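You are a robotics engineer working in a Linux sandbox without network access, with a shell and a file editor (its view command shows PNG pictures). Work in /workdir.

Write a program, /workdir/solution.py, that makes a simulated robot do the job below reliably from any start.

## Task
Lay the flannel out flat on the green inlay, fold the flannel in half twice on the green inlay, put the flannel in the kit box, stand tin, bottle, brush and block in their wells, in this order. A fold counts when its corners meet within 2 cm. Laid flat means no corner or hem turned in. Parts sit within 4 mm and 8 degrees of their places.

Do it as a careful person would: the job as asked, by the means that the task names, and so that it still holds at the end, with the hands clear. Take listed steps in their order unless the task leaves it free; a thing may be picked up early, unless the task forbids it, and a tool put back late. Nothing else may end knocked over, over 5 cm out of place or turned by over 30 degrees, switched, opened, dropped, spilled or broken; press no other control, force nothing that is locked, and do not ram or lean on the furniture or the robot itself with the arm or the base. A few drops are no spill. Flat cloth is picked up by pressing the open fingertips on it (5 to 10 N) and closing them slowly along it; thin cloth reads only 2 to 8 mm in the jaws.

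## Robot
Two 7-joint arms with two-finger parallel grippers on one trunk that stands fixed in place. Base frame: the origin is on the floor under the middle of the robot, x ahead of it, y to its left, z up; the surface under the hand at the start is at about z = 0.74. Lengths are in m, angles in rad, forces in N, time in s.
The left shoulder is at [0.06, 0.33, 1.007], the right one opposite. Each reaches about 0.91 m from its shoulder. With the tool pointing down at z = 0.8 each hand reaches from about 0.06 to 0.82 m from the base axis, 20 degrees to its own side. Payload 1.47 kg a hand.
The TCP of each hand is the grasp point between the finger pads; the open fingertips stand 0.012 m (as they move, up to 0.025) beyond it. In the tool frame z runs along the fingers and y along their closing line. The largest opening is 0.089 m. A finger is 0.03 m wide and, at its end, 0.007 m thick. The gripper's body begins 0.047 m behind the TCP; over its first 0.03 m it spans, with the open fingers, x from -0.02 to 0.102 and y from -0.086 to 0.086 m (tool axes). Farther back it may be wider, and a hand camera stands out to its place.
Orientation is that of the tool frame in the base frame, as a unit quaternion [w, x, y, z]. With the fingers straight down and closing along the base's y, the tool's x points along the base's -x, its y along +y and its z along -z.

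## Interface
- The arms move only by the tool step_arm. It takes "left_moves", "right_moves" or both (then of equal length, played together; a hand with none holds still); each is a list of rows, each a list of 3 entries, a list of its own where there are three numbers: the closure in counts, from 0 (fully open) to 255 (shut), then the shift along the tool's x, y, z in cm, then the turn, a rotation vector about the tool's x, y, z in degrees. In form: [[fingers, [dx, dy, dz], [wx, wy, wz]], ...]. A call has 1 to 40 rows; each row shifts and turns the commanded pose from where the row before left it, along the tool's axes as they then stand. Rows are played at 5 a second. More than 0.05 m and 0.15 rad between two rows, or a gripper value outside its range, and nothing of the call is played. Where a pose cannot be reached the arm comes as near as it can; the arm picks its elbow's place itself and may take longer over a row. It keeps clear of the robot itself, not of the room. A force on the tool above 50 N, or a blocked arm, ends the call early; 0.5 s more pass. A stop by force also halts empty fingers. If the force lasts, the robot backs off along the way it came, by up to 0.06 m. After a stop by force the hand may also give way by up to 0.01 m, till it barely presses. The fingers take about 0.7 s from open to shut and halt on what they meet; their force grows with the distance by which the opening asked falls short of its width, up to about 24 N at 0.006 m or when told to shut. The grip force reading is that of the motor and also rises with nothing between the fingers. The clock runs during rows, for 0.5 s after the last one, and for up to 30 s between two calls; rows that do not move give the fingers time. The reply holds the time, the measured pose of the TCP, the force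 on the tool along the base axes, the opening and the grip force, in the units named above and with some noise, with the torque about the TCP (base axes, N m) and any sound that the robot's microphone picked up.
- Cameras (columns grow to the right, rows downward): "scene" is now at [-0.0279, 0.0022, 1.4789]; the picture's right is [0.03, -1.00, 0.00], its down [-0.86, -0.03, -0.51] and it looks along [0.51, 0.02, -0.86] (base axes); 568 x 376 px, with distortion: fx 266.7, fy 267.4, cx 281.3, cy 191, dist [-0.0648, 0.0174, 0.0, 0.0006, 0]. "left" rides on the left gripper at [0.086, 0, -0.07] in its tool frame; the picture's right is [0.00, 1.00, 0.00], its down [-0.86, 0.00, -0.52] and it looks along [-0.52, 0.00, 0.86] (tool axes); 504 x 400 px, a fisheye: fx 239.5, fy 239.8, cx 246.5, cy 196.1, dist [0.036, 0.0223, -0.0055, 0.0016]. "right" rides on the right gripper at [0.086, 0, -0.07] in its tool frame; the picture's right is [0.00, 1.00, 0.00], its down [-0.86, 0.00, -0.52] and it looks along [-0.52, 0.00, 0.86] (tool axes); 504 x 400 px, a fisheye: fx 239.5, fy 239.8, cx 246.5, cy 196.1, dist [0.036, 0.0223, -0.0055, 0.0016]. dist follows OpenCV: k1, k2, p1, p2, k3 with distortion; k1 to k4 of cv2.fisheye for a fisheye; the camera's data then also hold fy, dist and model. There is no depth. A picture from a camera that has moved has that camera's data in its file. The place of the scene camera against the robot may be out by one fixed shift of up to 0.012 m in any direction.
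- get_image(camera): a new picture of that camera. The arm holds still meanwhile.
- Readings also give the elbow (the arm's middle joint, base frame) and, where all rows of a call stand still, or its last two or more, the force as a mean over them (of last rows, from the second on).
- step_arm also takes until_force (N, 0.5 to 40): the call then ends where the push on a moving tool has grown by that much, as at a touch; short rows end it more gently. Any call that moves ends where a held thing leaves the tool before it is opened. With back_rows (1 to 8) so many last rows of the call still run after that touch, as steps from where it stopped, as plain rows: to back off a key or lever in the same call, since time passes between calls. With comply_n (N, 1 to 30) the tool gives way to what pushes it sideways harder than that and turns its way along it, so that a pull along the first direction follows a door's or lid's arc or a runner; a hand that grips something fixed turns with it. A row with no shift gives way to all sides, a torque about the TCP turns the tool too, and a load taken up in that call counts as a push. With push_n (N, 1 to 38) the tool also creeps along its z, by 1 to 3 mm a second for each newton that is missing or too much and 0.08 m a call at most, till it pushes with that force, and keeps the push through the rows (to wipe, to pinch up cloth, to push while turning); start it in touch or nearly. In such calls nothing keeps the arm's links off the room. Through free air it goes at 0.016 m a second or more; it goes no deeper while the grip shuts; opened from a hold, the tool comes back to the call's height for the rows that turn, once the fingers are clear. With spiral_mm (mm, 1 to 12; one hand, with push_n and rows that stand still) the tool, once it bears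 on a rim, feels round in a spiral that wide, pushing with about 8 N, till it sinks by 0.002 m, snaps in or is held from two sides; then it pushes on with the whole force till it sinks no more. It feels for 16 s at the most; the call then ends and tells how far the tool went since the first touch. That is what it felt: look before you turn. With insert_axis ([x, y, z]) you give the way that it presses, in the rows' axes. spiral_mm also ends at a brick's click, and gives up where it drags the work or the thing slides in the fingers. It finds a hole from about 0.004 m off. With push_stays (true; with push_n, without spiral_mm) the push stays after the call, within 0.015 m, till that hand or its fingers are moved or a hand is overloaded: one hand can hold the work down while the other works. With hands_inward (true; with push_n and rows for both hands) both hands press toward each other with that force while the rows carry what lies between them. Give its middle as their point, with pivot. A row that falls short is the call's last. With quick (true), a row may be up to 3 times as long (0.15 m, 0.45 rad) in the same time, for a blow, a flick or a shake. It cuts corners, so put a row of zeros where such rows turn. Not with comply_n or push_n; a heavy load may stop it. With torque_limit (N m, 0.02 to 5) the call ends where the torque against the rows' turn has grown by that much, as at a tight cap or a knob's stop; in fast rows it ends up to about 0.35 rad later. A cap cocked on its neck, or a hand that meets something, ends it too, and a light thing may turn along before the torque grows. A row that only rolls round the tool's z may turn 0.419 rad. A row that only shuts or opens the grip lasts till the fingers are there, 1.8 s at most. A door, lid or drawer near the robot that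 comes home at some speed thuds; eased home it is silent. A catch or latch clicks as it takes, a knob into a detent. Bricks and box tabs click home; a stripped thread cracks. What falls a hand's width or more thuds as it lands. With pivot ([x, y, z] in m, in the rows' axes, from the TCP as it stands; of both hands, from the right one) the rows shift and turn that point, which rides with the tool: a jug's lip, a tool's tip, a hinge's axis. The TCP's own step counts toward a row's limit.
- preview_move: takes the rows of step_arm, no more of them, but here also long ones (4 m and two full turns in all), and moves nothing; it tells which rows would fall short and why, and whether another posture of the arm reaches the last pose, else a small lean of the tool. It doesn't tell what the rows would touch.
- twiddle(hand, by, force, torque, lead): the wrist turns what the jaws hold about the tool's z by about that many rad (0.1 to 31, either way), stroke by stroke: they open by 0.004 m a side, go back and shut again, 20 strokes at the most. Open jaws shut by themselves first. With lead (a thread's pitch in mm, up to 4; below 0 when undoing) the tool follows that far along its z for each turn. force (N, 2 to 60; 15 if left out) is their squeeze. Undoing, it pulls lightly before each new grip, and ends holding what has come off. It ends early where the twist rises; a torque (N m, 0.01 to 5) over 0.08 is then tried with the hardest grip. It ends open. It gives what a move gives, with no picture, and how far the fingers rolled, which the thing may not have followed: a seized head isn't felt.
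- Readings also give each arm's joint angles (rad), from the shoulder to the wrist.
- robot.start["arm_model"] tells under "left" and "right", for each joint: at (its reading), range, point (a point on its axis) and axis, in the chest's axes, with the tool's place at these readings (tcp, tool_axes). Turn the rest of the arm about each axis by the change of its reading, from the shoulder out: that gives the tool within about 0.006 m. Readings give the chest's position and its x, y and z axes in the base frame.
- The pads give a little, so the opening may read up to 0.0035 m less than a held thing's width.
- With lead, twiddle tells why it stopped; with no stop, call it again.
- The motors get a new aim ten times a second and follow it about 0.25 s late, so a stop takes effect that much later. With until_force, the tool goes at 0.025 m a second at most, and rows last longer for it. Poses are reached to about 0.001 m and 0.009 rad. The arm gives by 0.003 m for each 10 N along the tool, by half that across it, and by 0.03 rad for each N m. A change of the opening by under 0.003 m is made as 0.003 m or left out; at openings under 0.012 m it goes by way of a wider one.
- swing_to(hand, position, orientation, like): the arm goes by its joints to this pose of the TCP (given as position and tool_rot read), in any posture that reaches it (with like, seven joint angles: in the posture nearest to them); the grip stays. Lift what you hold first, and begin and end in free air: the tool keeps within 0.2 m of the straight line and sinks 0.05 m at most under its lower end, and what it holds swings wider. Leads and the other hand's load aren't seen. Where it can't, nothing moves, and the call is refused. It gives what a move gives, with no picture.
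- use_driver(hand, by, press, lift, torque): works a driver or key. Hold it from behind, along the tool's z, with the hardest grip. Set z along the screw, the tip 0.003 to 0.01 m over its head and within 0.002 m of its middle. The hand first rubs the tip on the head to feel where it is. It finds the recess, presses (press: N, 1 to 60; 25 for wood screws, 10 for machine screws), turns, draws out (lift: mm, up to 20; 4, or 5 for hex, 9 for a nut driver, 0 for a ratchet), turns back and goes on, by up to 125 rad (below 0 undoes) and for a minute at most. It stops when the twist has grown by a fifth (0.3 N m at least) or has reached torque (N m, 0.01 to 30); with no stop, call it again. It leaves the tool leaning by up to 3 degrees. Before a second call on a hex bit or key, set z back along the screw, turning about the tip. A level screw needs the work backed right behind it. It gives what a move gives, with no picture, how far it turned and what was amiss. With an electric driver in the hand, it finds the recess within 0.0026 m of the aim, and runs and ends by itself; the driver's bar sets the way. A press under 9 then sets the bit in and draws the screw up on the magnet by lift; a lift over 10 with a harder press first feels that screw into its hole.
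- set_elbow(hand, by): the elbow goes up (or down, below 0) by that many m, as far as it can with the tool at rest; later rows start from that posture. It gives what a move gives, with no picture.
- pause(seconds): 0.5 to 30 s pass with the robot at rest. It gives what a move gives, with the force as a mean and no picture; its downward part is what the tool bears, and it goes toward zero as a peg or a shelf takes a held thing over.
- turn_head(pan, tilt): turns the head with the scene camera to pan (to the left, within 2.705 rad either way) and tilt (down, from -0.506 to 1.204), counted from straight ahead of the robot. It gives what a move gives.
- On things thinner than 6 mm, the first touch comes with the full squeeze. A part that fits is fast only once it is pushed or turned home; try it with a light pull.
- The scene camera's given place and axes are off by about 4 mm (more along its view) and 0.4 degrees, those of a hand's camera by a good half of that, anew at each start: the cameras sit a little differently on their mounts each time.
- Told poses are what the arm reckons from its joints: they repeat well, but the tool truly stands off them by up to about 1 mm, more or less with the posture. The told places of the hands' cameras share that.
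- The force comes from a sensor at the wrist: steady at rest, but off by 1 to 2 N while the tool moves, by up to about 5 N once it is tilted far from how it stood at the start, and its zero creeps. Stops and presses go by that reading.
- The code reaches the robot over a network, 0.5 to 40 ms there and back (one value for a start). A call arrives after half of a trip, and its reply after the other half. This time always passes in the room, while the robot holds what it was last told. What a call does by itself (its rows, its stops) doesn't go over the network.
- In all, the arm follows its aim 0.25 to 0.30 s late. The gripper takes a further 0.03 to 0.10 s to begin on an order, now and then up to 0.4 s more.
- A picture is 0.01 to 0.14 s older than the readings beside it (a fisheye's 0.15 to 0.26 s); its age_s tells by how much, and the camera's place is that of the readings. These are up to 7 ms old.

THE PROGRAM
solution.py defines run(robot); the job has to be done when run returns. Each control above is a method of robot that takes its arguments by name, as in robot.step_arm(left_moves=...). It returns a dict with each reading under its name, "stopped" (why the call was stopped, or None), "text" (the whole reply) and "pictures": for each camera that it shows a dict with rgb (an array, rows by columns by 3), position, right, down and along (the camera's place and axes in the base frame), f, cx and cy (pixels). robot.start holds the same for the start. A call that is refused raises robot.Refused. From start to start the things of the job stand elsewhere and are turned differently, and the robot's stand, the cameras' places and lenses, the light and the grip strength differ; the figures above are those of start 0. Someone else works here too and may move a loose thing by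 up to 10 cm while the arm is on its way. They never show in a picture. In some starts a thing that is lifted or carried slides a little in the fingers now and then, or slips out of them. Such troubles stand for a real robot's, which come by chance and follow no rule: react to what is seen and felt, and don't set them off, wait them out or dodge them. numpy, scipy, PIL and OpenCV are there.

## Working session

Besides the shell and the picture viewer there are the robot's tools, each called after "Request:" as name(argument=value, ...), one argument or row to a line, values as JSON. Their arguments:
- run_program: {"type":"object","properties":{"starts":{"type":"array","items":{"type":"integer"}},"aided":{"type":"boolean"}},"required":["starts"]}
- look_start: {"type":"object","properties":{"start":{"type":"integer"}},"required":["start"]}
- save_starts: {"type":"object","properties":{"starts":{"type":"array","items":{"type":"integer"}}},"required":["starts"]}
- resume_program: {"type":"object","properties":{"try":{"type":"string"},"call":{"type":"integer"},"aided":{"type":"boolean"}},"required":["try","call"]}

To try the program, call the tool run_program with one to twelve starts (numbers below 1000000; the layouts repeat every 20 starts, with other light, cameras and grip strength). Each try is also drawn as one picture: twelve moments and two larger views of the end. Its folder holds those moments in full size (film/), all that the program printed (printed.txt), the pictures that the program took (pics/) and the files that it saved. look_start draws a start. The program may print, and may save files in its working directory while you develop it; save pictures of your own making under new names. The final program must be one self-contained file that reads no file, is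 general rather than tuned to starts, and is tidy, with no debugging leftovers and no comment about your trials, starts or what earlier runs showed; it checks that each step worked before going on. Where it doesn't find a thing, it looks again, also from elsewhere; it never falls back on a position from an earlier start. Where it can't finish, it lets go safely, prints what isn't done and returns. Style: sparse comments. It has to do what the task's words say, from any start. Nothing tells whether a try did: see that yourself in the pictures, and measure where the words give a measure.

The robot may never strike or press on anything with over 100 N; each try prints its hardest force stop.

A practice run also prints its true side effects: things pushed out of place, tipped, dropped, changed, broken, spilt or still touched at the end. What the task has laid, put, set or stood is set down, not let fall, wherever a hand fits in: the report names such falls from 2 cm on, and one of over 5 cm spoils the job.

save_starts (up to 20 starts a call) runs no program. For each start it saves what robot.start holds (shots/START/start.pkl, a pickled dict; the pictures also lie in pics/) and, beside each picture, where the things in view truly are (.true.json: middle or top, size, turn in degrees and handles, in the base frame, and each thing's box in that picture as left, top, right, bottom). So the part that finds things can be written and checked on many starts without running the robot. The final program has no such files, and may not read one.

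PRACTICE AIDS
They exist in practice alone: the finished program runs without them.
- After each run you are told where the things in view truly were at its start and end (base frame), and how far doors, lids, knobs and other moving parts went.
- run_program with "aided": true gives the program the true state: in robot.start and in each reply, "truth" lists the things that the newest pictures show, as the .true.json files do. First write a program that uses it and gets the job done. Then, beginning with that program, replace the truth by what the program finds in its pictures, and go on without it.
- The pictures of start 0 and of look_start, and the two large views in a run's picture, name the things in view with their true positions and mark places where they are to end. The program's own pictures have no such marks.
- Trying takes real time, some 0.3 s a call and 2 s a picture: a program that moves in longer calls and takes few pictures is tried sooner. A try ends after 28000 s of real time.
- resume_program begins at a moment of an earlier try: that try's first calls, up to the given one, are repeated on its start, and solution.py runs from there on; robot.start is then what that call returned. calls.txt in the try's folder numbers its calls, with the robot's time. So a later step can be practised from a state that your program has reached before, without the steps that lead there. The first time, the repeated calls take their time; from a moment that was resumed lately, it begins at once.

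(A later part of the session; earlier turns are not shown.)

View /tmp/a.png

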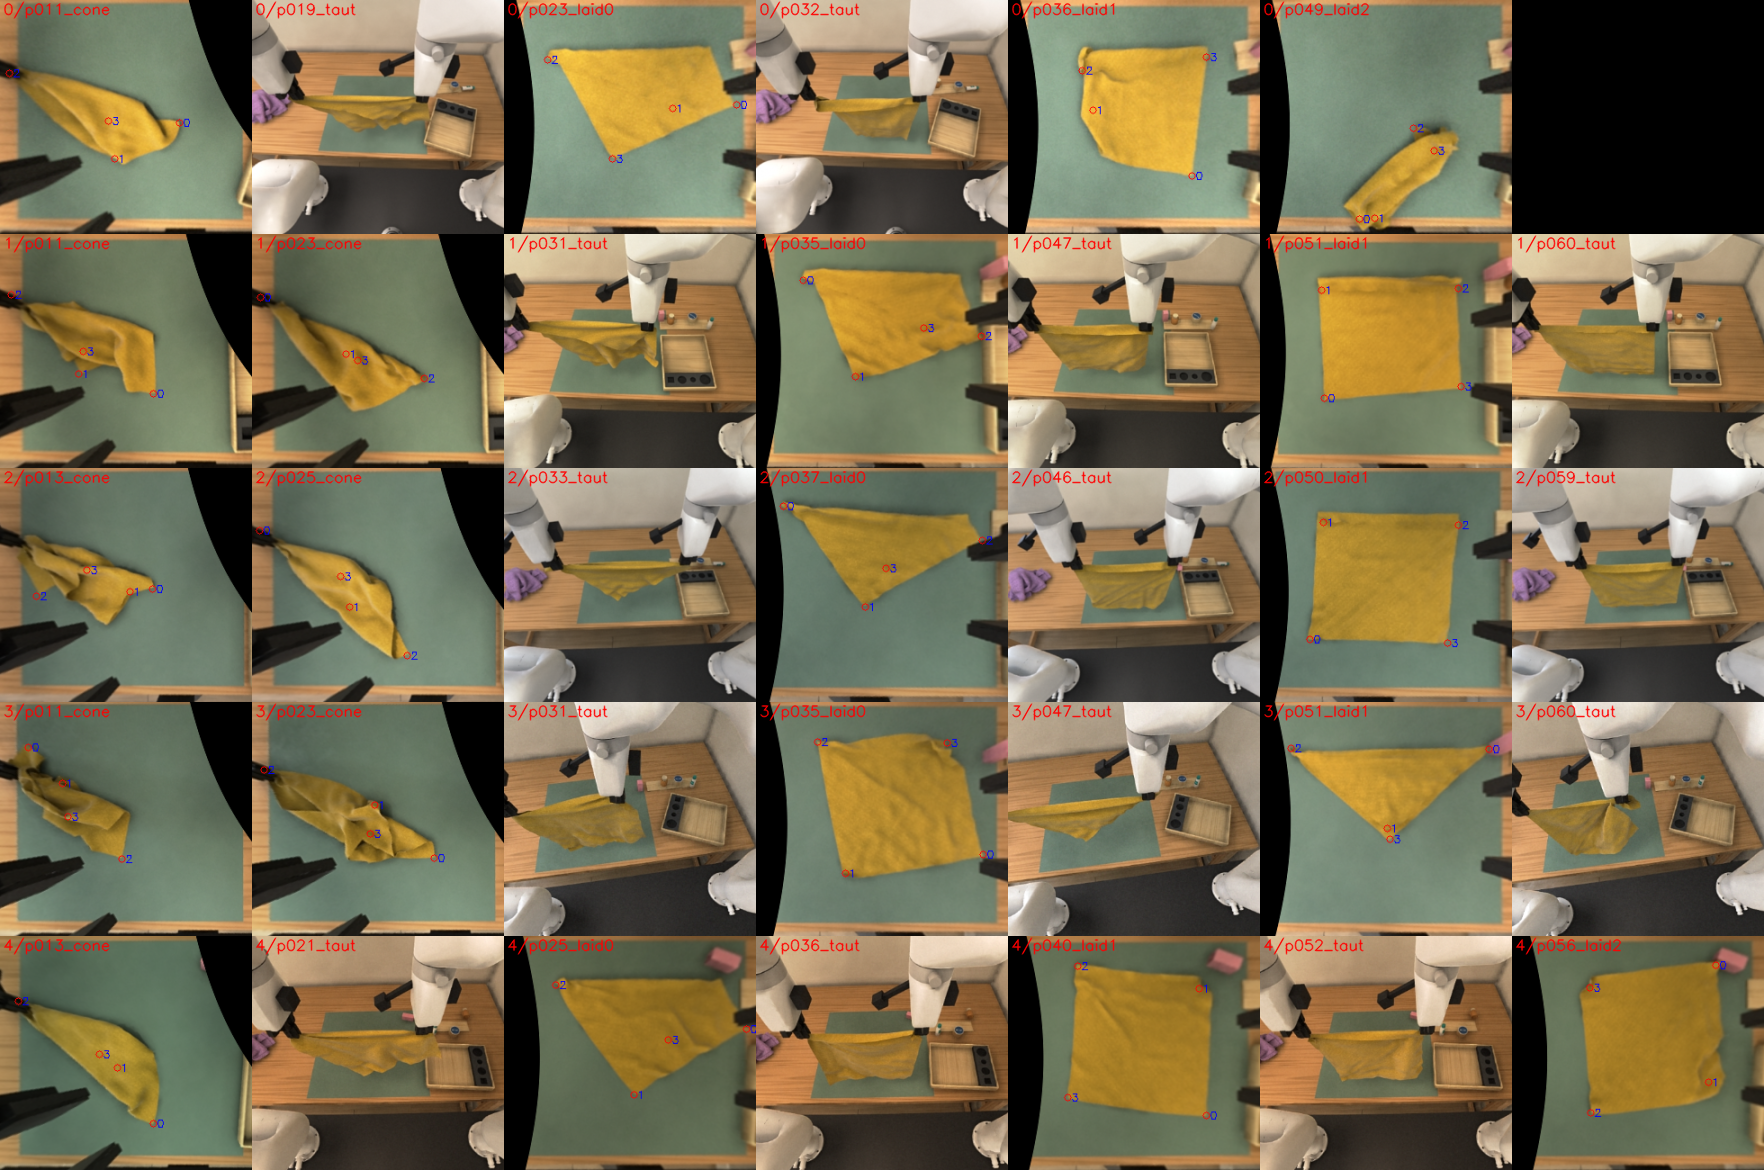

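View /tmp/b.png

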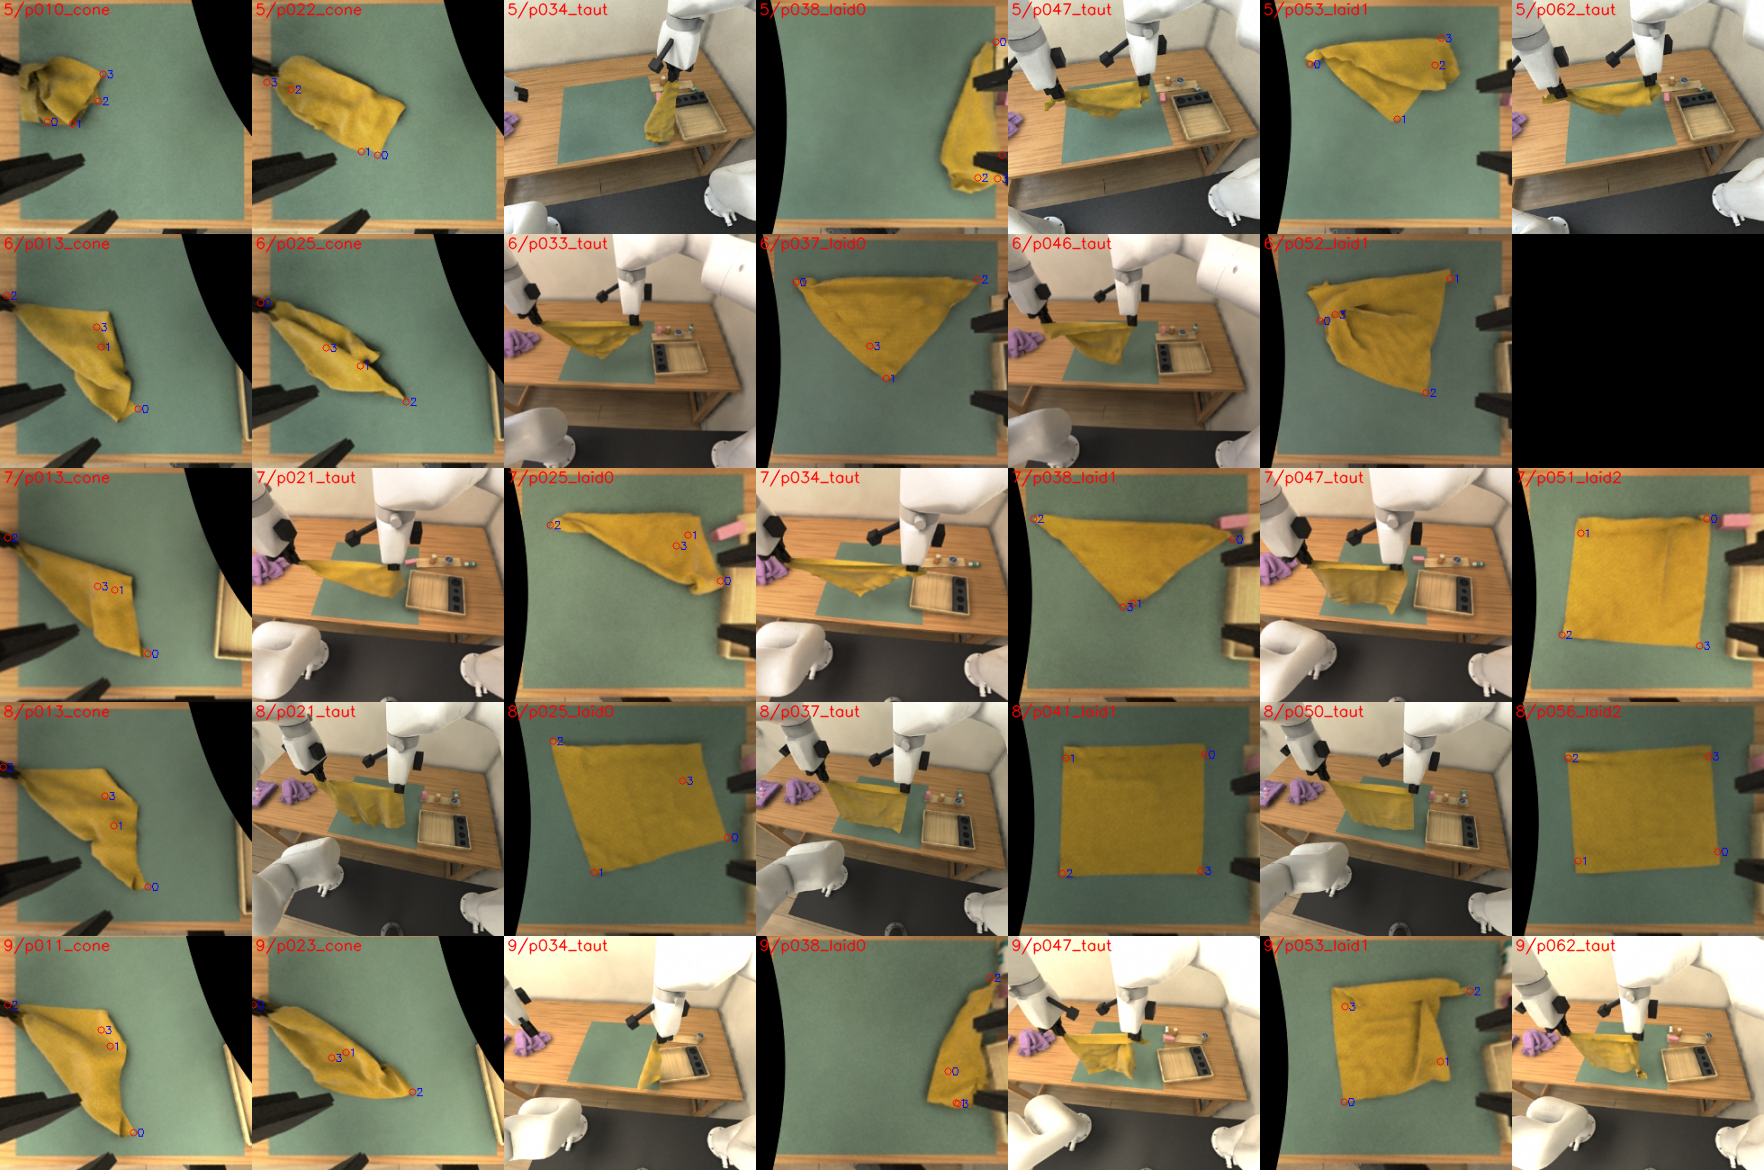

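```bash
cd /workdir && ls -la . src dev runs && wc -l src/*.py dev/*.py
```

```text
.:
total 76
drwxr-xr-x  9 agent agent  4096 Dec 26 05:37 .
drwxr-xr-x 22 root  root   4096 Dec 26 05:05 ..
drwxr-xr-x  2 agent agent  4096 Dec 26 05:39 __pycache__
drwxr-xr-x  2 agent agent  4096 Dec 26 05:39 dev
-rwxr-xr-x  1 agent agent   111 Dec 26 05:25 mk.sh
drwxr-xr-x  2 agent agent  4096 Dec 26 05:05 pics
drwxr-xr-x 25 agent agent  4096 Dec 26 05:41 runs
drwxr-xr-x 22 agent agent  4096 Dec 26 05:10 shots
-rw-r--r--  1 agent agent 30886 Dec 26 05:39 solution.py
drwxr-xr-x  2 agent agent  4096 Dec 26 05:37 src
drwxr-xr-x  3 agent agent  4096 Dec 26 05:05 start0

dev:
total 60
drwxr-xr-x 2 agent agent 4096 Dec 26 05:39 .
drwxr-xr-x 9 agent agent 4096 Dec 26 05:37 ..
-rw-r--r-- 1 agent agent 5280 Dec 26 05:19 base.py
-rw-r--r-- 1 agent agent 2330 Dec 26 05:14 cam.py
-rw-r--r-- 1 agent agent  771 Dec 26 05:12 e1.py
-rw-r--r-- 1 agent agent 1921 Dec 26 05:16 e2.py
-rw-r--r-- 1 agent agent  849 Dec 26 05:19 e3.py
-rw-r--r-- 1 agent agent 3680 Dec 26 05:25 e4.py
-rw-r--r-- 1 agent agent 5542 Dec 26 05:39 e5.py
-rw-r--r-- 1 agent agent 3010 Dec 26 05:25 harness.py
-rw-r--r-- 1 agent agent 2085 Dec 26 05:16 kin.py
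-rw-r--r-- 1 agent agent 1766 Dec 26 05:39 off.py
-rw-r--r-- 1 agent agent 1655 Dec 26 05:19 tools.py

runs:
total 100
drwxr-xr-x 25 agent agent 4096 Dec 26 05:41 .
drwxr-xr-x  9 agent agent 4096 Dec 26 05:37 ..
drwxr-xr-x  4 agent agent 4096 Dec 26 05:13 002_start0
drwxr-xr-x  4 agent agent 4096 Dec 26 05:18 003_start0
drwxr-xr-x  4 agent agent 4096 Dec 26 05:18 003_start2
drwxr-xr-x  4 agent agent 4096 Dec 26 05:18 003_start4
drwxr-xr-x  4 agent agent 4096 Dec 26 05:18 003_start5
drwxr-xr-x  4 agent agent 4096 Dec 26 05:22 004_start0
drwxr-xr-x  4 agent agent 4096 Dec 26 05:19 004_start5
drwxr-xr-x  4 agent agent 4096 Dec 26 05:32 005_start1
drwxr-xr-x  4 agent agent 4096 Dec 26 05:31 005_start2
drwxr-xr-x  4 agent agent 4096 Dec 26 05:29 005_start3
drwxr-xr-x  4 agent agent 4096 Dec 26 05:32 005_start7
drwxr-xr-x  4 agent agent 4096 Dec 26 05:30 005_start8
drwxr-xr-x  4 agent agent 4096 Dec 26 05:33 005_start9
drwxr-xr-x  4 agent agent 4096 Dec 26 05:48 006_start0
drwxr-xr-x  4 agent agent 4096 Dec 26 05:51 006_start1
drwxr-xr-x  4 agent agent 4096 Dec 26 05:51 006_start2
drwxr-xr-x  4 agent agent 4096 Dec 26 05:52 006_start3
drwxr-xr-x  4 agent agent 4096 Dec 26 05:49 006_start4
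drwxr-xr-x  4 agent agent 4096 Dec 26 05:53 006_start5
drwxr-xr-x  4 agent agent 4096 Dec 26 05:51 006_start6
drwxr-xr-x  4 agent agent 4096 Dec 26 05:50 006_start7
drwxr-xr-x  4 agent agent 4096 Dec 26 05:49 006_start8
drwxr-xr-x  4 agent agent 4096 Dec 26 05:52 006_start9

src:
total 44
drwxr-xr-x 2 agent agent 4096 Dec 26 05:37 .
drwxr-xr-x 9 agent agent 4096 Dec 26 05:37 ..
-rw-r--r-- 1 agent agent 1341 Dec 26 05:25 00_head.py
-rw-r--r-- 1 agent agent 2332 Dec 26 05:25 10_cam.py
-rw-r--r-- 1 agent agent 2225 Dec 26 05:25 20_kin.py
-rw-r--r-- 1 agent agent 8842 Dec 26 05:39 30_rig.py
-rw-r--r-- 1 agent agent 4737 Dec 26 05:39 40_table.py
-rw-r--r-- 1 agent agent 2857 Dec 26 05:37 50_cloth.py
   62 src/00_head.py
   56 src/10_cam.py
   50 src/20_kin.py
  189 src/30_rig.py
  115 src/40_table.py
   54 src/50_cloth.py
   93 dev/base.py
   54 dev/cam.py
   18 dev/e1.py
   30 dev/e2.py
   17 dev/e3.py
   54 dev/e4.py
   89 dev/e5.py
   34 dev/harness.py
   45 dev/kin.py
   28 dev/off.py
   30 dev/tools.py
 1018 total
```

```bash
cd /workdir && cat src/00_head.py src/10_cam.py src/20_kin.py src/30_rig.py
```

```text
import cv2
import numpy as np
from scipy import ndimage, optimize
from scipy.spatial.transform import Rotation

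HANDS = ('left', 'right')
UP = np.array([0.0, 0.0, 1.0])


class Trouble(Exception):
    """A step could not be done."""


def unit(v):
    v = np.asarray(v, float)
    return v / (np.linalg.norm(v) + 1e-12)


def norm(v):
    return float(np.linalg.norm(v))


def wrap(deg, period=360.0):
    return (deg + period / 2) % period - period / 2


def bearing(v):
    return float(np.degrees(np.arctan2(v[1], v[0])))


def toward(deg):
    return np.array([np.cos(np.radians(deg)), np.sin(np.radians(deg))])


def across(v):
    return np.array([-v[1], v[0]], float)


def at(xy, z):
    return np.array([xy[0], xy[1], z], float)


def turn(rotvec):
    return cv2.Rodrigues(np.asarray(rotvec, float))[0]


def turn_of(R):
    return Rotation.from_matrix(R).as_rotvec()


def aim(heading, lean=(0.0, 0.0)):
    """Tool axes with the camera side toward a heading and the fingers leaning off the plumb line (degrees)."""
    tilt = turn(np.radians([lean[1], -lean[0], 0.0]))
    return tilt @ turn(UP * np.radians(heading)) @ np.diag([1.0, -1.0, -1.0])


def aim_of(R):
    z = R[:, 2]
    lean = unit(z[:2]) * np.degrees(np.arctan2(norm(z[:2]), -z[2]))
    return bearing(turn(np.radians([-lean[1], lean[0], 0.0])) @ R[:, 0]), lean


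class Cam:
    """A picture with its camera's place and lens."""

    def __init__(self, pic):
        self.rgb = np.ascontiguousarray(pic['rgb'])
        self.pos = np.array(pic['position'], float)
        axes = np.array([pic['right'], pic['down'], pic['along']], float).T
        u, _, vt = np.linalg.svd(axes)
        self.rot = u @ vt
        self.f = np.array([pic['f'], pic.get('fy', pic['f'])], float)
        self.c = np.array([pic['cx'], pic['cy']], float)
        self.k = np.zeros(5)
        dist = np.array(pic.get('dist', []), float)
        self.k[:len(dist)] = dist
        self.fisheye = pic.get('model') == 'fisheye'
        self.h, self.w = self.rgb.shape[:2]

    def project(self, pts):
        q = (np.asarray(pts, float) - self.pos) @ self.rot
        k = self.k
        if self.fisheye:
            r = np.hypot(q[..., 0], q[..., 1]) + 1e-12
            t = np.minimum(np.arctan2(r, q[..., 2]), 1.6)
            t2 = t * t
            xy = q[..., :2] * (t * (1 + t2 * (k[0] + t2 * (k[1] + t2 * (k[2] + t2 * k[3])))) / r)[..., None]
        else:
            z = np.maximum(q[..., 2], 1e-3)
            x, y = q[..., 0] / z, q[..., 1] / z
            r2 = np.minimum(x * x + y * y, 4.0)
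            s = 1 + r2 * (k[0] + r2 * (k[1] + r2 * k[4]))
            xy = np.stack([x * s + 2 * k[2] * x * y + k[3] * (r2 + 2 * x * x),
                           y * s + k[2] * (r2 + 2 * y * y) + 2 * k[3] * x * y], -1)
        return xy * self.f + self.c

    def rays(self, px):
        px = np.asarray(px, float)
        xy = (px - self.c) / self.f
        k = self.k
        if self.fisheye:
            rd = np.linalg.norm(xy, axis=-1) + 1e-12
            t = rd.copy()
            for _ in range(12):
                t2 = t * t
                t = rd / (1 + t2 * (k[0] + t2 * (k[1] + t2 * (k[2] + t2 * k[3]))))
            d = np.concatenate([xy * (np.sin(t) / rd)[..., None], np.cos(t)[..., None]], -1)
        else:
            u = cv2.undistortPoints(xy.reshape(-1, 1, 2), np.eye(3), k).reshape(xy.shape)
            d = np.concatenate([u, np.ones_like(u[..., :1])], -1)
            d /= np.linalg.norm(d, axis=-1, keepdims=True)
        return d @ self.rot.T

    def on_plane(self, px, z):
        d = self.rays(px)
        return self.pos + d * ((z - self.pos[2]) / np.minimum(d[..., 2], -1e-3))[..., None]


class Chain:
    """Forward and inverse kinematics of one arm, in the base frame."""

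    def __init__(self, model, chest, chest_axes):
        A = np.array(chest_axes, float).T
        self.at = np.array(model['at'], float)
        self.lo, self.hi = np.array(model['range'], float).T
        self.point = np.array(model['point'], float) @ A.T + chest
        self.axis = np.array(model['axis'], float) @ A.T
        self.axis /= np.linalg.norm(self.axis, axis=1)[:, None]
        self.tcp = A @ np.array(model['tcp'], float) + chest
        u, _, vt = np.linalg.svd(A @ np.array(model['tool_axes'], float).T)
        self.axes = u @ vt
        self.K = np.array([np.cross(np.eye(3), a) for a in self.axis])
        self.K2 = self.K @ self.K

    def frames(self, q):
        d = np.asarray(q) - self.at
        turns = np.eye(3) + np.sin(d)[:, None, None] * self.K + (1 - np.cos(d))[:, None, None] * self.K2
        R, t = np.eye(3), np.zeros(3)
        points, axes = np.empty((7, 3)), np.empty((7, 3))
        for i in range(7):
            points[i], axes[i] = R @ self.point[i] + t, R @ self.axis[i]
            R = R @ turns[i]
            t = points[i] - R @ self.point[i]
        return R @ self.tcp + t, R @ self.axes, points, axes

    def allows(self, q, margin=0.04):
        return bool(np.all(q > self.lo + margin) and np.all(q < self.hi - margin) and q[3] > 0.55)

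    def error(self, q, p, R):
        tcp, rot, points, axes = self.frames(q)
        J = np.vstack([np.cross(axes, tcp - points).T, axes.T])
        return np.concatenate([p - tcp, cv2.Rodrigues(R @ rot.T)[0].ravel()]), J

    def solve(self, p, R, q, lean=None, rounds=40):
        """Joint angles near q for a pose, with the third joint drawn to lean; None if out of reach."""
        q = np.array(q, float)
        for _ in range(rounds):
            e, J = self.error(q, p, R)
            if lean is not None:
                e = np.append(e, 0.1 * (lean - q[2]))
                J = np.vstack([J, 0.1 * np.eye(7)[2]])
            if np.abs(e).max() < 2e-4:
                return q
            step = J.T @ np.linalg.solve(J @ J.T + 1e-5 * np.eye(len(e)), e)
            q += step * min(1, 0.4 / np.abs(step).max())
        return None


OPENINGS = [0.0, 0.0056, 0.0121, 0.0187, 0.0328, 0.0468, 0.068, 0.0887]
COUNTS = [255, 240, 220, 200, 160, 120, 60, 0]


# Balls that wrap a gripper and its camera: x, y, z in the tool's axes, and radius.
HAND_BALLS = np.array([
    [0, 0.01, 0.005, 0.02], [0, -0.01, 0.005, 0.02], [0, 0.03, -0.055, 0.027], [0, -0.03, -0.055, 0.027],
    [0, 0.018, -0.1, 0.037], [0, -0.018, -0.1, 0.037], [0, 0, -0.16, 0.048], [0, 0, -0.205, 0.045],
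    [0, 0, -0.25, 0.045], [-0.04, 0, -0.1, 0.026], [0.097, 0, -0.085, 0.023], [0.06, 0, -0.11, 0.016]])


def counts(width):
    return int(round(np.interp(width, OPENINGS, COUNTS)))


class Rig:
    """The two arms and the cameras, commanded in the base frame."""

    def __init__(self, robot):
        self.robot = robot
        self.now = robot.start
        chest = np.array(self.now['chest position'], float)
        self.chain = {h: Chain(self.now['arm_model'][h], chest, self.now['chest axes']) for h in HANDS}
        self.wall = -np.inf
        self.opening = {h: self.width(h) if self.width(h) > 0.009 else 0.0 for h in HANDS}

    def call(self, name, **args):
        reply = getattr(self.robot, name)(**args)
        if 'left_position' in reply:
            self.now = reply
        return reply

    def look(self, camera):
        return Cam(self.call('get_image', camera=camera)['pictures'][camera])

    def place(self, hand):
        return np.array(self.now[hand + '_position'], float)

    def axes(self, hand):
        w, x, y, z = self.now[hand + '_tool_rot']
        return Rotation.from_quat([x, y, z, w]).as_matrix()

    def joints(self, hand):
        return np.array(self.now[hand + '_joint angles'], float)

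    def width(self, hand):
        return float(self.now[hand + '_gripper_width'])

    def force(self, hand):
        return np.array(self.now.get(hand + '_mean force', self.now[hand + '_force']), float)

    def azimuth(self, hand, p):
        return bearing(p[:2] - self.chain[hand].point[0][:2])

    def posture(self, hand, p, R):
        """Joint angles for a pose with the elbow upright; None if out of reach."""
        chain = self.chain[hand]
        side = chain.axis[0][2]
        az = self.azimuth(hand, p - 0.15 * R[:, 2])
        roll = np.radians(wrap(aim_of(R)[0] - az))
        q = chain.solve(p, R, [side * np.radians(az), 0.2, 0, 1.9, 0, 1.0, -side * roll], lean=0.0)
        if q is None:
            return None
        q[[4, 6]] = wrap(q[[4, 6]], 2 * np.pi)
        return q if chain.allows(q) else None

    def easy(self, hand, p, heading, along=None):
        """Tool axes at a place, leaning outward (or only along a line) no more than the reach asks."""
        out = toward(self.azimuth(hand, p))
        if along is not None:
            out = along * np.sign(along @ out)
        for lean in range(0, 50, 4):
            R = aim(heading, lean * out)
            q = self.posture(hand, p, R)
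            if q is not None and q[3] > 0.8:
                return R
        return aim(heading, 30 * out)

    def swing(self, hand, p, R):
        q = self.posture(hand, p, R)
        if q is None:
            return False
        x, y, z, w = Rotation.from_matrix(R).as_quat()
        try:
            reply = self.call('swing_to', hand=hand, position=[float(v) for v in p],
                              orientation=[w, x, y, z], like=q.tolist())
        except self.robot.Refused:
            return False
        return not reply['stopped']

    def balls(self, hand, q, opening):
        tcp, R, points, axes = self.chain[hand].frames(q)
        local = HAND_BALLS[:, :3].copy()
        local[:4, 1] += np.sign(local[:4, 1]) * opening * np.array([0.45, 0.45, 0.35, 0.35])
        elbow, wrist = points[3], points[5]
        bend = wrist + axes[4] * (axes[4] @ (elbow - wrist))
        limb = [wrist, 0.7 * wrist + 0.3 * bend, 0.35 * wrist + 0.65 * bend, bend, elbow]
        return np.vstack([tcp + local @ R.T, limb]), np.r_[HAND_BALLS[:, 3], 0.075, 0.06, 0.06, 0.07, 0.11]

    def room(self, q, opening):
        """The least gap between the two arms, or from an arm to the wall."""
        (a, ra), (b, rb) = (self.balls(h, q[h], opening[h]) for h in HANDS)
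        between = np.min(np.linalg.norm(a[:, None] - b, axis=-1) - ra[:, None] - rb)
        return min(between, np.min(b[:, 1] - rb) - self.wall)

    def rehearse(self, poses, q=None):
        """Follow poses in thought as the arm would; gives the least gap (-1 if it can't) and the last joints."""
        q = dict(q or {h: self.joints(h) for h in HANDS})
        opening, gap = dict(self.opening), np.inf
        for stage in zip(*poses.values()):
            for hand, (p, R, width) in zip(poses, stage):
                q[hand], opening[hand] = self.chain[hand].solve(p, R, q[hand], rounds=10), width
                if q[hand] is None or not self.chain[hand].allows(q[hand]):
                    return -1.0, None
            gap = min(gap, self.room(q, opening))
        return gap, q

    def route(self, ways, step=0.045, rate=0.12, start=None):
        """Rows' poses through each hand's waypoints (place, axes[, opening]); None keeps the value."""
        state = dict(start or {h: (self.place(h), self.axes(h), self.opening[h]) for h in ways})
        poses = {h: [] for h in ways}
        for stage in zip(*ways.values()):
            legs, rows = {}, 1
            for hand, point in zip(ways, stage):
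                p0, R0, w0 = state[hand]
                p1, R1, w1 = [old if new is None else new for new, old in zip((*point, None), state[hand])]
                (h0, l0), (h1, l1) = aim_of(R0), aim_of(R1)
                a0, a1 = self.azimuth(hand, p0), self.azimuth(hand, p1)
                spin = wrap(h1 - h0)
                if max(norm(l0), norm(l1)) < 40 and abs(spin) > 12:
                    spin = a1 + wrap(h1 - a1) - a0 - wrap(h0 - a0)  # never through the wrist's end stop
                swept = np.radians(np.hypot(spin, norm(l1 - l0)))
                rows = max(rows, int(np.ceil(norm(p1 - p0) / step)), int(np.ceil(swept / rate)))
                legs[hand] = (p0, p1 - p0, h0, spin, l0, l1 - l0, w0, w1 - w0)
                state[hand] = (np.asarray(p1, float), R1, w1)
            for hand, (p0, dp, h0, dh, l0, dl, w0, dw) in legs.items():
                poses[hand] += [(p0 + u * dp, aim(h0 + u * dh, l0 + u * dl), w0 + u * dw)
                                for u in np.arange(1, rows + 1) / rows]
        return poses

    def play(self, poses, **options):
        rows = {}
        for hand, path in poses.items():
            p, R = self.place(hand), self.axes(hand)
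            rows[hand] = []
            for q, S, width in path:
                rows[hand].append([counts(width), np.round(R.T @ (q - p) * 100, 4).tolist(),
                                   np.round(np.degrees(turn_of(R.T @ S)), 4).tolist()])
                p, R = q, S
        for i in range(0, max(map(len, rows.values())), 40):
            reply = self.call('step_arm', **{h + '_moves': r[i:i + 40] for h, r in rows.items()}, **options)
            for hand, path in poses.items():
                self.opening[hand] = path[min(i + 39, len(path) - 1)][2]
            if reply['stopped']:
                return reply['stopped']
        return None

    def move(self, ways, step=0.045, rate=0.12, rest=0, **options):
        poses = self.route(ways, step, rate)
        return self.play({h: path + path[-1:] * rest for h, path in poses.items()}, **options)

    def fly(self, ways):
        """Free moves of empty hands: along the waypoints if the arms can, else by the joints to the last one."""
        poses = self.route(ways, 0.09, 0.26)
        gap, q = self.rehearse(poses)
        if gap > 0.004 and all(abs(q[h][2]) < 0.7 for h in ways):
            self.play({h: path + path[-1:] for h, path in poses.items()}, quick=True)
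        if not self.arrived(poses):
            for hand in list(ways) * 2:
                if not self.arrived({hand: poses[hand]}):
                    self.swing(hand, *poses[hand][-1][:2])
            widths = {h: path[-1][2] for h, path in poses.items() if counts(path[-1][2]) != counts(self.opening[h])}
            if widths:
                self.grip(widths)
        return self.arrived(poses)

    def arrived(self, poses, slack=0.012):
        return all(norm(self.place(h) - path[-1][0]) < slack and norm(turn_of(self.axes(h).T @ path[-1][1])) < 0.06
                   for h, path in poses.items())

    def grip(self, widths, rows=1, rest=0, **options):
        moves = {}
        for hand, width in widths.items():
            ramp = list(np.linspace(self.opening[hand], width, rows + 1)[1:]) + [width] * rest
            moves[hand + '_moves'] = [[counts(w), [0, 0, 0], [0, 0, 0]] for w in ramp]
            self.opening[hand] = width
        return self.call('step_arm', **moves, **options)['stopped']
```

```bash
cd /workdir && cat src/40_table.py src/50_cloth.py dev/harness.py dev/off.py
```

```text
class Grid:
    """A plan view of the table: cell (i, j) lies at origin + cell * (i, j)."""

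    def __init__(self, low, high, cell):
        self.origin, self.cell = np.array(low[:2], float), cell
        self.shape = tuple(np.ceil((np.array(high[:2]) - self.origin) / cell).astype(int))
        self.xy = self.world(np.stack(np.indices(self.shape), -1))

    def world(self, ij):
        return self.origin + self.cell * np.asarray(ij, float)

    def index(self, xy):
        return (np.asarray(xy)[..., :2] - self.origin) / self.cell

    def warp(self, cam, image, z, fill=0.0):
        px = cam.project(np.dstack([self.xy, np.full(self.shape, z)])).astype(np.float32)
        return cv2.remap(image.astype(np.float32), px[..., 0], px[..., 1], cv2.INTER_LINEAR,
                         borderMode=cv2.BORDER_CONSTANT, borderValue=(fill,) * 4)

    def read(self, plan, xy):
        ij = self.index(xy)
        return ndimage.map_coordinates(plan.astype(np.float32), np.moveaxis(ij, -1, 0), order=1)

    def outline(self, mask):
        found, _ = cv2.findContours(mask.astype(np.uint8), cv2.RETR_EXTERNAL, cv2.CHAIN_APPROX_NONE)
        return self.world(max(found, key=cv2.contourArea)[:, 0, ::-1])


def disc(radius):
    r = int(np.ceil(radius))
    return (np.hypot(*np.mgrid[-r:r + 1, -r:r + 1]) <= radius + 0.01).astype(np.uint8)


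def grow(mask, radius):
    return cv2.dilate(mask.astype(np.uint8), disc(radius)) > 0


def shrink(mask, radius):
    return cv2.erode(mask.astype(np.uint8), disc(radius)) > 0


def largest(mask):
    labels, n = ndimage.label(mask)
    if n == 0:
        return mask
    return labels == 1 + np.argmax(np.bincount(labels.ravel())[1:])


def tints(cam, balance=(0.0, 0.0), blur=0.7):
    """Per pixel: log red/green and log blue/green less a camera's cast, and the brightness."""
    rgb = cv2.GaussianBlur(cam.rgb.astype(np.float32), (0, 0), blur)
    logs = np.log(rgb + 4)
    return logs[..., 0] - logs[..., 1] - balance[0], logs[..., 2] - logs[..., 1] - balance[1], rgb.max(-1)


def own_gripper(cam, opening):
    """The pixels of a hand camera that its gripper or the lens' rim may cover."""
    rows, cols = np.indices((cam.h, cam.w))
    hidden = np.hypot(cols - cam.c[0], rows - cam.c[1]) > 1.1 * cam.f[0]
    if not cam.fisheye:
        return np.zeros_like(hidden)
    half = 0.5 * opening / 0.0887
    side = np.abs(cols - cam.c[0])
    below = rows - cam.c[1]
    finger = (below > 12 + 25 * half) & (side > 165 * half - 14) & (side < 185 * half + 26 + 0.9 * (below - 20))
    return hidden | finger | (below > 118)


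class Table:
    """The table top with the green inlay, and each camera's colour cast measured on the inlay."""

    def __init__(self, rig):
        self.rig = rig
        self.z = 0.74
        self.balance = {}

    def weigh(self, cam, camera):
        red, blue, value = tints(cam, blur=2.0)
        usable = (value > 50) & ~cam.hidden
        if camera in HANDS:
            xy = cam.on_plane(np.moveaxis(np.indices((cam.h, cam.w))[::-1], 0, -1), self.z)[..., :2]
            usable &= np.all((xy > self.low) & (xy < self.high), -1)
        if usable.sum() > 3000:
            green = largest(usable & (red < np.percentile(red[usable], 2) + 0.06))
            self.balance[camera] = (float(np.median(red[green])), float(np.median(blue[green])))

    def read(self, cam, camera):
        cam.hidden = own_gripper(cam, self.rig.width(camera) if camera in HANDS else 0.0)
        if camera not in self.balance:
            self.weigh(cam, camera)
        cam.red, cam.blue, cam.value = tints(cam, self.balance.get(camera, self.balance['scene']))
        return cam

    def look(self, camera):
        return self.read(self.rig.look(camera), camera)

    def survey(self, cam):
        """Find the inlay and the table's right end, where the wall stands, in a scene picture."""
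        grid = Grid((0.1, -1.0), (1.2, 0.8), 0.004)
        green = grid.warp(cam, (np.abs(cam.red) < 0.09) & (np.abs(cam.blue) < 0.1) & (cam.value > 40), self.z) > 0.5
        green = largest(grow(shrink(green, 2), 2))
        if green.sum() * grid.cell ** 2 < 0.08:
            return False
        points = grid.xy[green]
        low, high = points.min(0), points.max(0)
        if np.any(high - low < 0.42) or np.any(high - low > 0.56):
            return False
        self.low, self.high, self.mid = low, high, (low + high) / 2
        wood = grid.warp(cam, (cam.red > 0.33) & (cam.blue < -0.18), self.z) > 0.5
        wood = shrink(wood, 2) & (np.abs(grid.xy[..., 0] - self.mid[0]) < 0.26)
        self.rig.wall = float(np.percentile(grid.xy[wood][:, 1], 0.2)) - 0.02
        self.grid = Grid(self.low - (0.06, 0.10), self.high + (0.12, 0.22), 0.002)
        return True


SIDE = 0.30
TIP = 0.025


class Shape:
    """The flannel's silhouette on the table, with its pointed places."""

    def __init__(self, grid, mask):
        self.grid, self.mask = grid, mask
        self.area = mask.sum() * grid.cell ** 2
        self.mid = grid.xy[mask].mean(0)
        line = ndimage.gaussian_filter1d(grid.outline(mask), 1.0, axis=0, mode='wrap')
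        if np.sum(line[:, 0] * np.roll(line[:, 1], -1) - line[:, 1] * np.roll(line[:, 0], -1)) < 0:
            line = line[::-1]
        arc = np.r_[0, np.cumsum(np.linalg.norm(np.diff(line, axis=0, append=line[:1]), axis=1))]
        even = np.arange(0, arc[-1], 0.002)
        self.line = np.stack([np.interp(even, arc, np.r_[c, c[0]]) for c in line.T], -1)

    def cover(self, xy, radius):
        offsets = self.grid.cell * (np.argwhere(disc(radius / self.grid.cell)) - np.ceil(radius / self.grid.cell))
        return float(self.grid.read(self.mask, xy + offsets).mean())

    def tips(self, widest=140):
        """Convex vertices as (place, inward direction, angle)."""
        a, b = np.roll(self.line, 11, 0) - self.line, np.roll(self.line, -11, 0) - self.line
        angle = np.degrees(np.arctan2(b[:, 0] * a[:, 1] - b[:, 1] * a[:, 0], np.sum(a * b, 1))) % 360
        peaks = np.flatnonzero((angle == ndimage.minimum_filter1d(angle, 19, mode='wrap')) & (angle < widest))
        return [(self.line[i], unit(unit(a[i]) + unit(b[i])), angle[i]) for i in peaks]

    def pinch_near(self, xy, closing, opening, share=0.6):
        """The pinch nearest to a place at which both fingertips stand on cloth."""
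        steps = np.arange(-0.06, 0.0601, 0.002)
        spots = xy + np.stack(np.meshgrid(steps, steps), -1).reshape(-1, 2)
        pad = np.array([u * across(closing) + v * closing for u in np.linspace(-0.014, 0.014, 8) for v in (-0.002, 0.002)])
        stand = [self.grid.read(self.mask, spots[:, None] + pad + s * (opening / 2 + 0.003) * closing).mean(1)
                 for s in (-1, 1)]
        cost = np.linalg.norm(spots - xy, axis=1) + 0.3 * np.maximum(share - np.minimum(*stand), 0)
        return spots[np.argmin(cost)]


def cloth_plan(table, cam):
    """Plan views of where a picture shows the flannel, and of where it can tell."""
    grid = table.grid
    sure = (cam.blue < -0.52) & (cam.red > 0.2) & (cam.red < 0.56) & (cam.value > 25) & ~cam.hidden
    likely = (cam.red > 0.19) & (cam.blue < -0.2) & (cam.value > 12)
    sure = grid.warp(cam, sure, table.z) > 0.5
    likely = grid.warp(cam, likely, table.z) > 0.5
    on_inlay = np.all((grid.xy > table.low + 0.02) & (grid.xy < table.high - 0.02), -1)
    sure = largest(grow(shrink(sure, 1), 2)) & sure
    mask = sure | (likely & on_inlay & grow(sure, 5))
    mask = ndimage.binary_fill_holes(shrink(grow(mask, 1.5), 1.5))
    return largest(mask), grid.warp(cam, cam.hidden, table.z, 1.0) < 0.5



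import time, pickle, os
LOG=open('log.txt','w')
def log(*a):
    print(*[np.round(x,3).tolist() if isinstance(x,np.ndarray) else (round(x,4) if isinstance(x,float) else x) for x in a],file=LOG,flush=True)
SIG={0: [0.3876, 0.0573, 1.0599, 0.3857, -0.2556, 1.0872], 1: [0.3799, 0.0943, 1.0846, 0.4148, -0.2048, 1.0568], 2: [0.4628, -0.0019, 1.0597, 0.3746, -0.272, 1.0838], 3: [0.4435, 0.131, 0.9928, 0.4373, -0.3595, 1.0657], 4: [0.5456, 0.023, 1.0247, 0.4425, -0.3324, 1.0427], 5: [0.458, 0.0667, 1.0228, 0.4466, -0.4063, 1.0471], 6: [0.459, 0.1976, 1.0661, 0.4168, -0.201, 1.0218], 7: [0.4353, 0.1566, 1.0369, 0.4126, -0.2095, 1.0839], 8: [0.5431, 0.2445, 0.9837, 0.4229, -0.1883, 1.0356], 9: [0.4124, 0.2106, 1.0703, 0.4273, -0.1774, 1.0203], 10: [0.4446, 0.128, 1.0173, 0.4519, -0.3261, 0.9855], 11: [0.3824, 0.0851, 1.0727, 0.4457, -0.3304, 0.9954], 12: [0.382, 0.0863, 1.0654, 0.4189, -0.1965, 1.0215], 13: [0.4242, 0.1855, 1.0547, 0.4494, -0.2082, 0.9867], 14: [0.4311, 0.1686, 1.0001, 0.5445, -0.2361, 0.9974], 15: [0.4528, 0.096, 1.0515, 0.4699, -0.4212, 1.0164], 16: [0.3804, 0.0925, 1.0735, 0.4689, -0.2561, 1.003], 17: [0.3783, 0.1026, 1.0764, 0.4141, -0.206, 1.0503], 18: [0.445, 0.1275, 1.0225, 0.4028, -0.2274, 1.0442], 19: [0.4343, 0.158, 0.996, 0.4686, -0.256, 0.9996]}
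def layout(robot):
    v=np.array(robot.start['left_position']+robot.start['right_position'])
    return min(SIG,key=lambda k:np.linalg.norm(v-SIG[k]))
STATE={'n':0,'truth':None,'tag':'','t0':time.time()}
_call=Rig.call
def call(self,name,**k):
    t=time.time(); STATE['n']+=1
    try: r=_call(self,name,**k)
    except self.robot.Refused as e:
        log('#',STATE['n'],name,'REFUSED',e); raise
    if r.get('truth'): STATE['truth']=r['truth']
    extra=[l for l in r['text'].split('head pan')[-1].split('\n')[1:] if not l.startswith('stopped')] if 'head pan' in r['text'] else ''
    hs=[h for h in HANDS if h+'_moves' in k or k.get('hand')==h]
    log('#',STATE['n'],name,k.get('camera',''),'t=%s'%r.get('t'),'(%.0f)'%(time.time()-t),(r.get('stopped') or '')[:110],extra or '',
        *['%s %s F%s w%s/%s'%(h[0],r[h+'_position'],r[h+'_force'],r[h+'_gripper_width'],r[h+'_finger_force']) for h in hs if h+'_position' in r])
    if name=='get_image':
        pickle.dump({'pic':r['pictures'][k['camera']],'cam':k['camera'],'truth':r.get('truth'),'last':{a:b for a,b in self.now.items() if a not in('pictures','arm_model')}},open('p%03d_%s.pkl'%(STATE['n'],STATE['tag'] or k['camera']),'wb'))
    return r
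Rig.call=call
def true(name,top=False):
    for x in STATE['truth'] or []:
        if x['name']==name and (name!='kit box' or ('top' in x)==top): return x
def corners(say=True):
    f=true('flannel')
    if f and say: log('   TRUE cloth',f['own_corners'],f['lies_open'],f['top_z'],{k:v for k,v in f.items() if k not in('own_corners','lies_open','top_z','name','corners','centre')})
    return f and np.array(f['own_corners'])
def snap(rig,cam,tag):
    STATE['tag']=tag; c=rig.look(cam); STATE['tag']=''; return c
import glob
for f in sorted(glob.glob('/workdir/src/*.py')): exec(open(f).read())
exec(open('/workdir/dev/tools.py').read().replace("exec(open('/workdir/dev/cam.py').read())",""))
class Fake:
    Refused=Exception
    def __init__(s,i): s.start=pickle.load(open(f'/workdir/shots/{i}/start.pkl','rb'))
    def get_image(s,camera): return {'pictures':s.start['pictures']}
def plan_img(grid,cam,z=0.74): return np.ascontiguousarray(np.clip(grid.warp(cam,cam.rgb,z),0,255).astype(np.uint8)[::-1,::-1,::-1])
def ppx(grid,xy):
    ij=grid.index(xy); return (int(round(grid.shape[1]-1-ij[1])),int(round(grid.shape[0]-1-ij[0])))
def plans(pattern,cols,G=None,scale=1,path='/tmp/a.png',tags=None):
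    "ortho views of saved pictures with true corners"
    ims=[];lb=[]
    for run in sorted(glob.glob(pattern),key=lambda s:int(s.split('start')[-1])):
        n=int(run.split('start')[-1]); g=np.array(truth(n%20)['green inlay']['top'][:2]); grid=Grid(g-[0.27,0.27],g+[0.25,0.29],0.002); row=[]
        for f,d in pk(run+'/p*.pkl'):
            tag=f.split('_')[-1][:-4]
            if tags and not any(tag.startswith(x) for x in tags): continue
            c=Cam(d['pic']); im=plan_img(grid,c)
            if tag=='taut': im=cv2.resize(c.rgb[:,60:460,::-1],grid.shape[::-1])
            else:
              for x in d['truth'] or []:
                if x['name']=='flannel':
                    for k,p in enumerate(x['own_corners']): cv2.circle(im,ppx(grid,p),4,(0,0,255),1); cv2.putText(im,str(k),np.add(ppx(grid,p),4),0,0.4,(255,0,0))
            row.append((im,f.split('start')[1][:-4] if tag!='start' else str(n)))
        row=row[:cols]; row+=[(np.zeros((9,9,3),np.uint8),'')]*(cols-len(row))
        ims+=[r[0] for r in row]; lb+=[r[1] for r in row]
    return ims,lb
```

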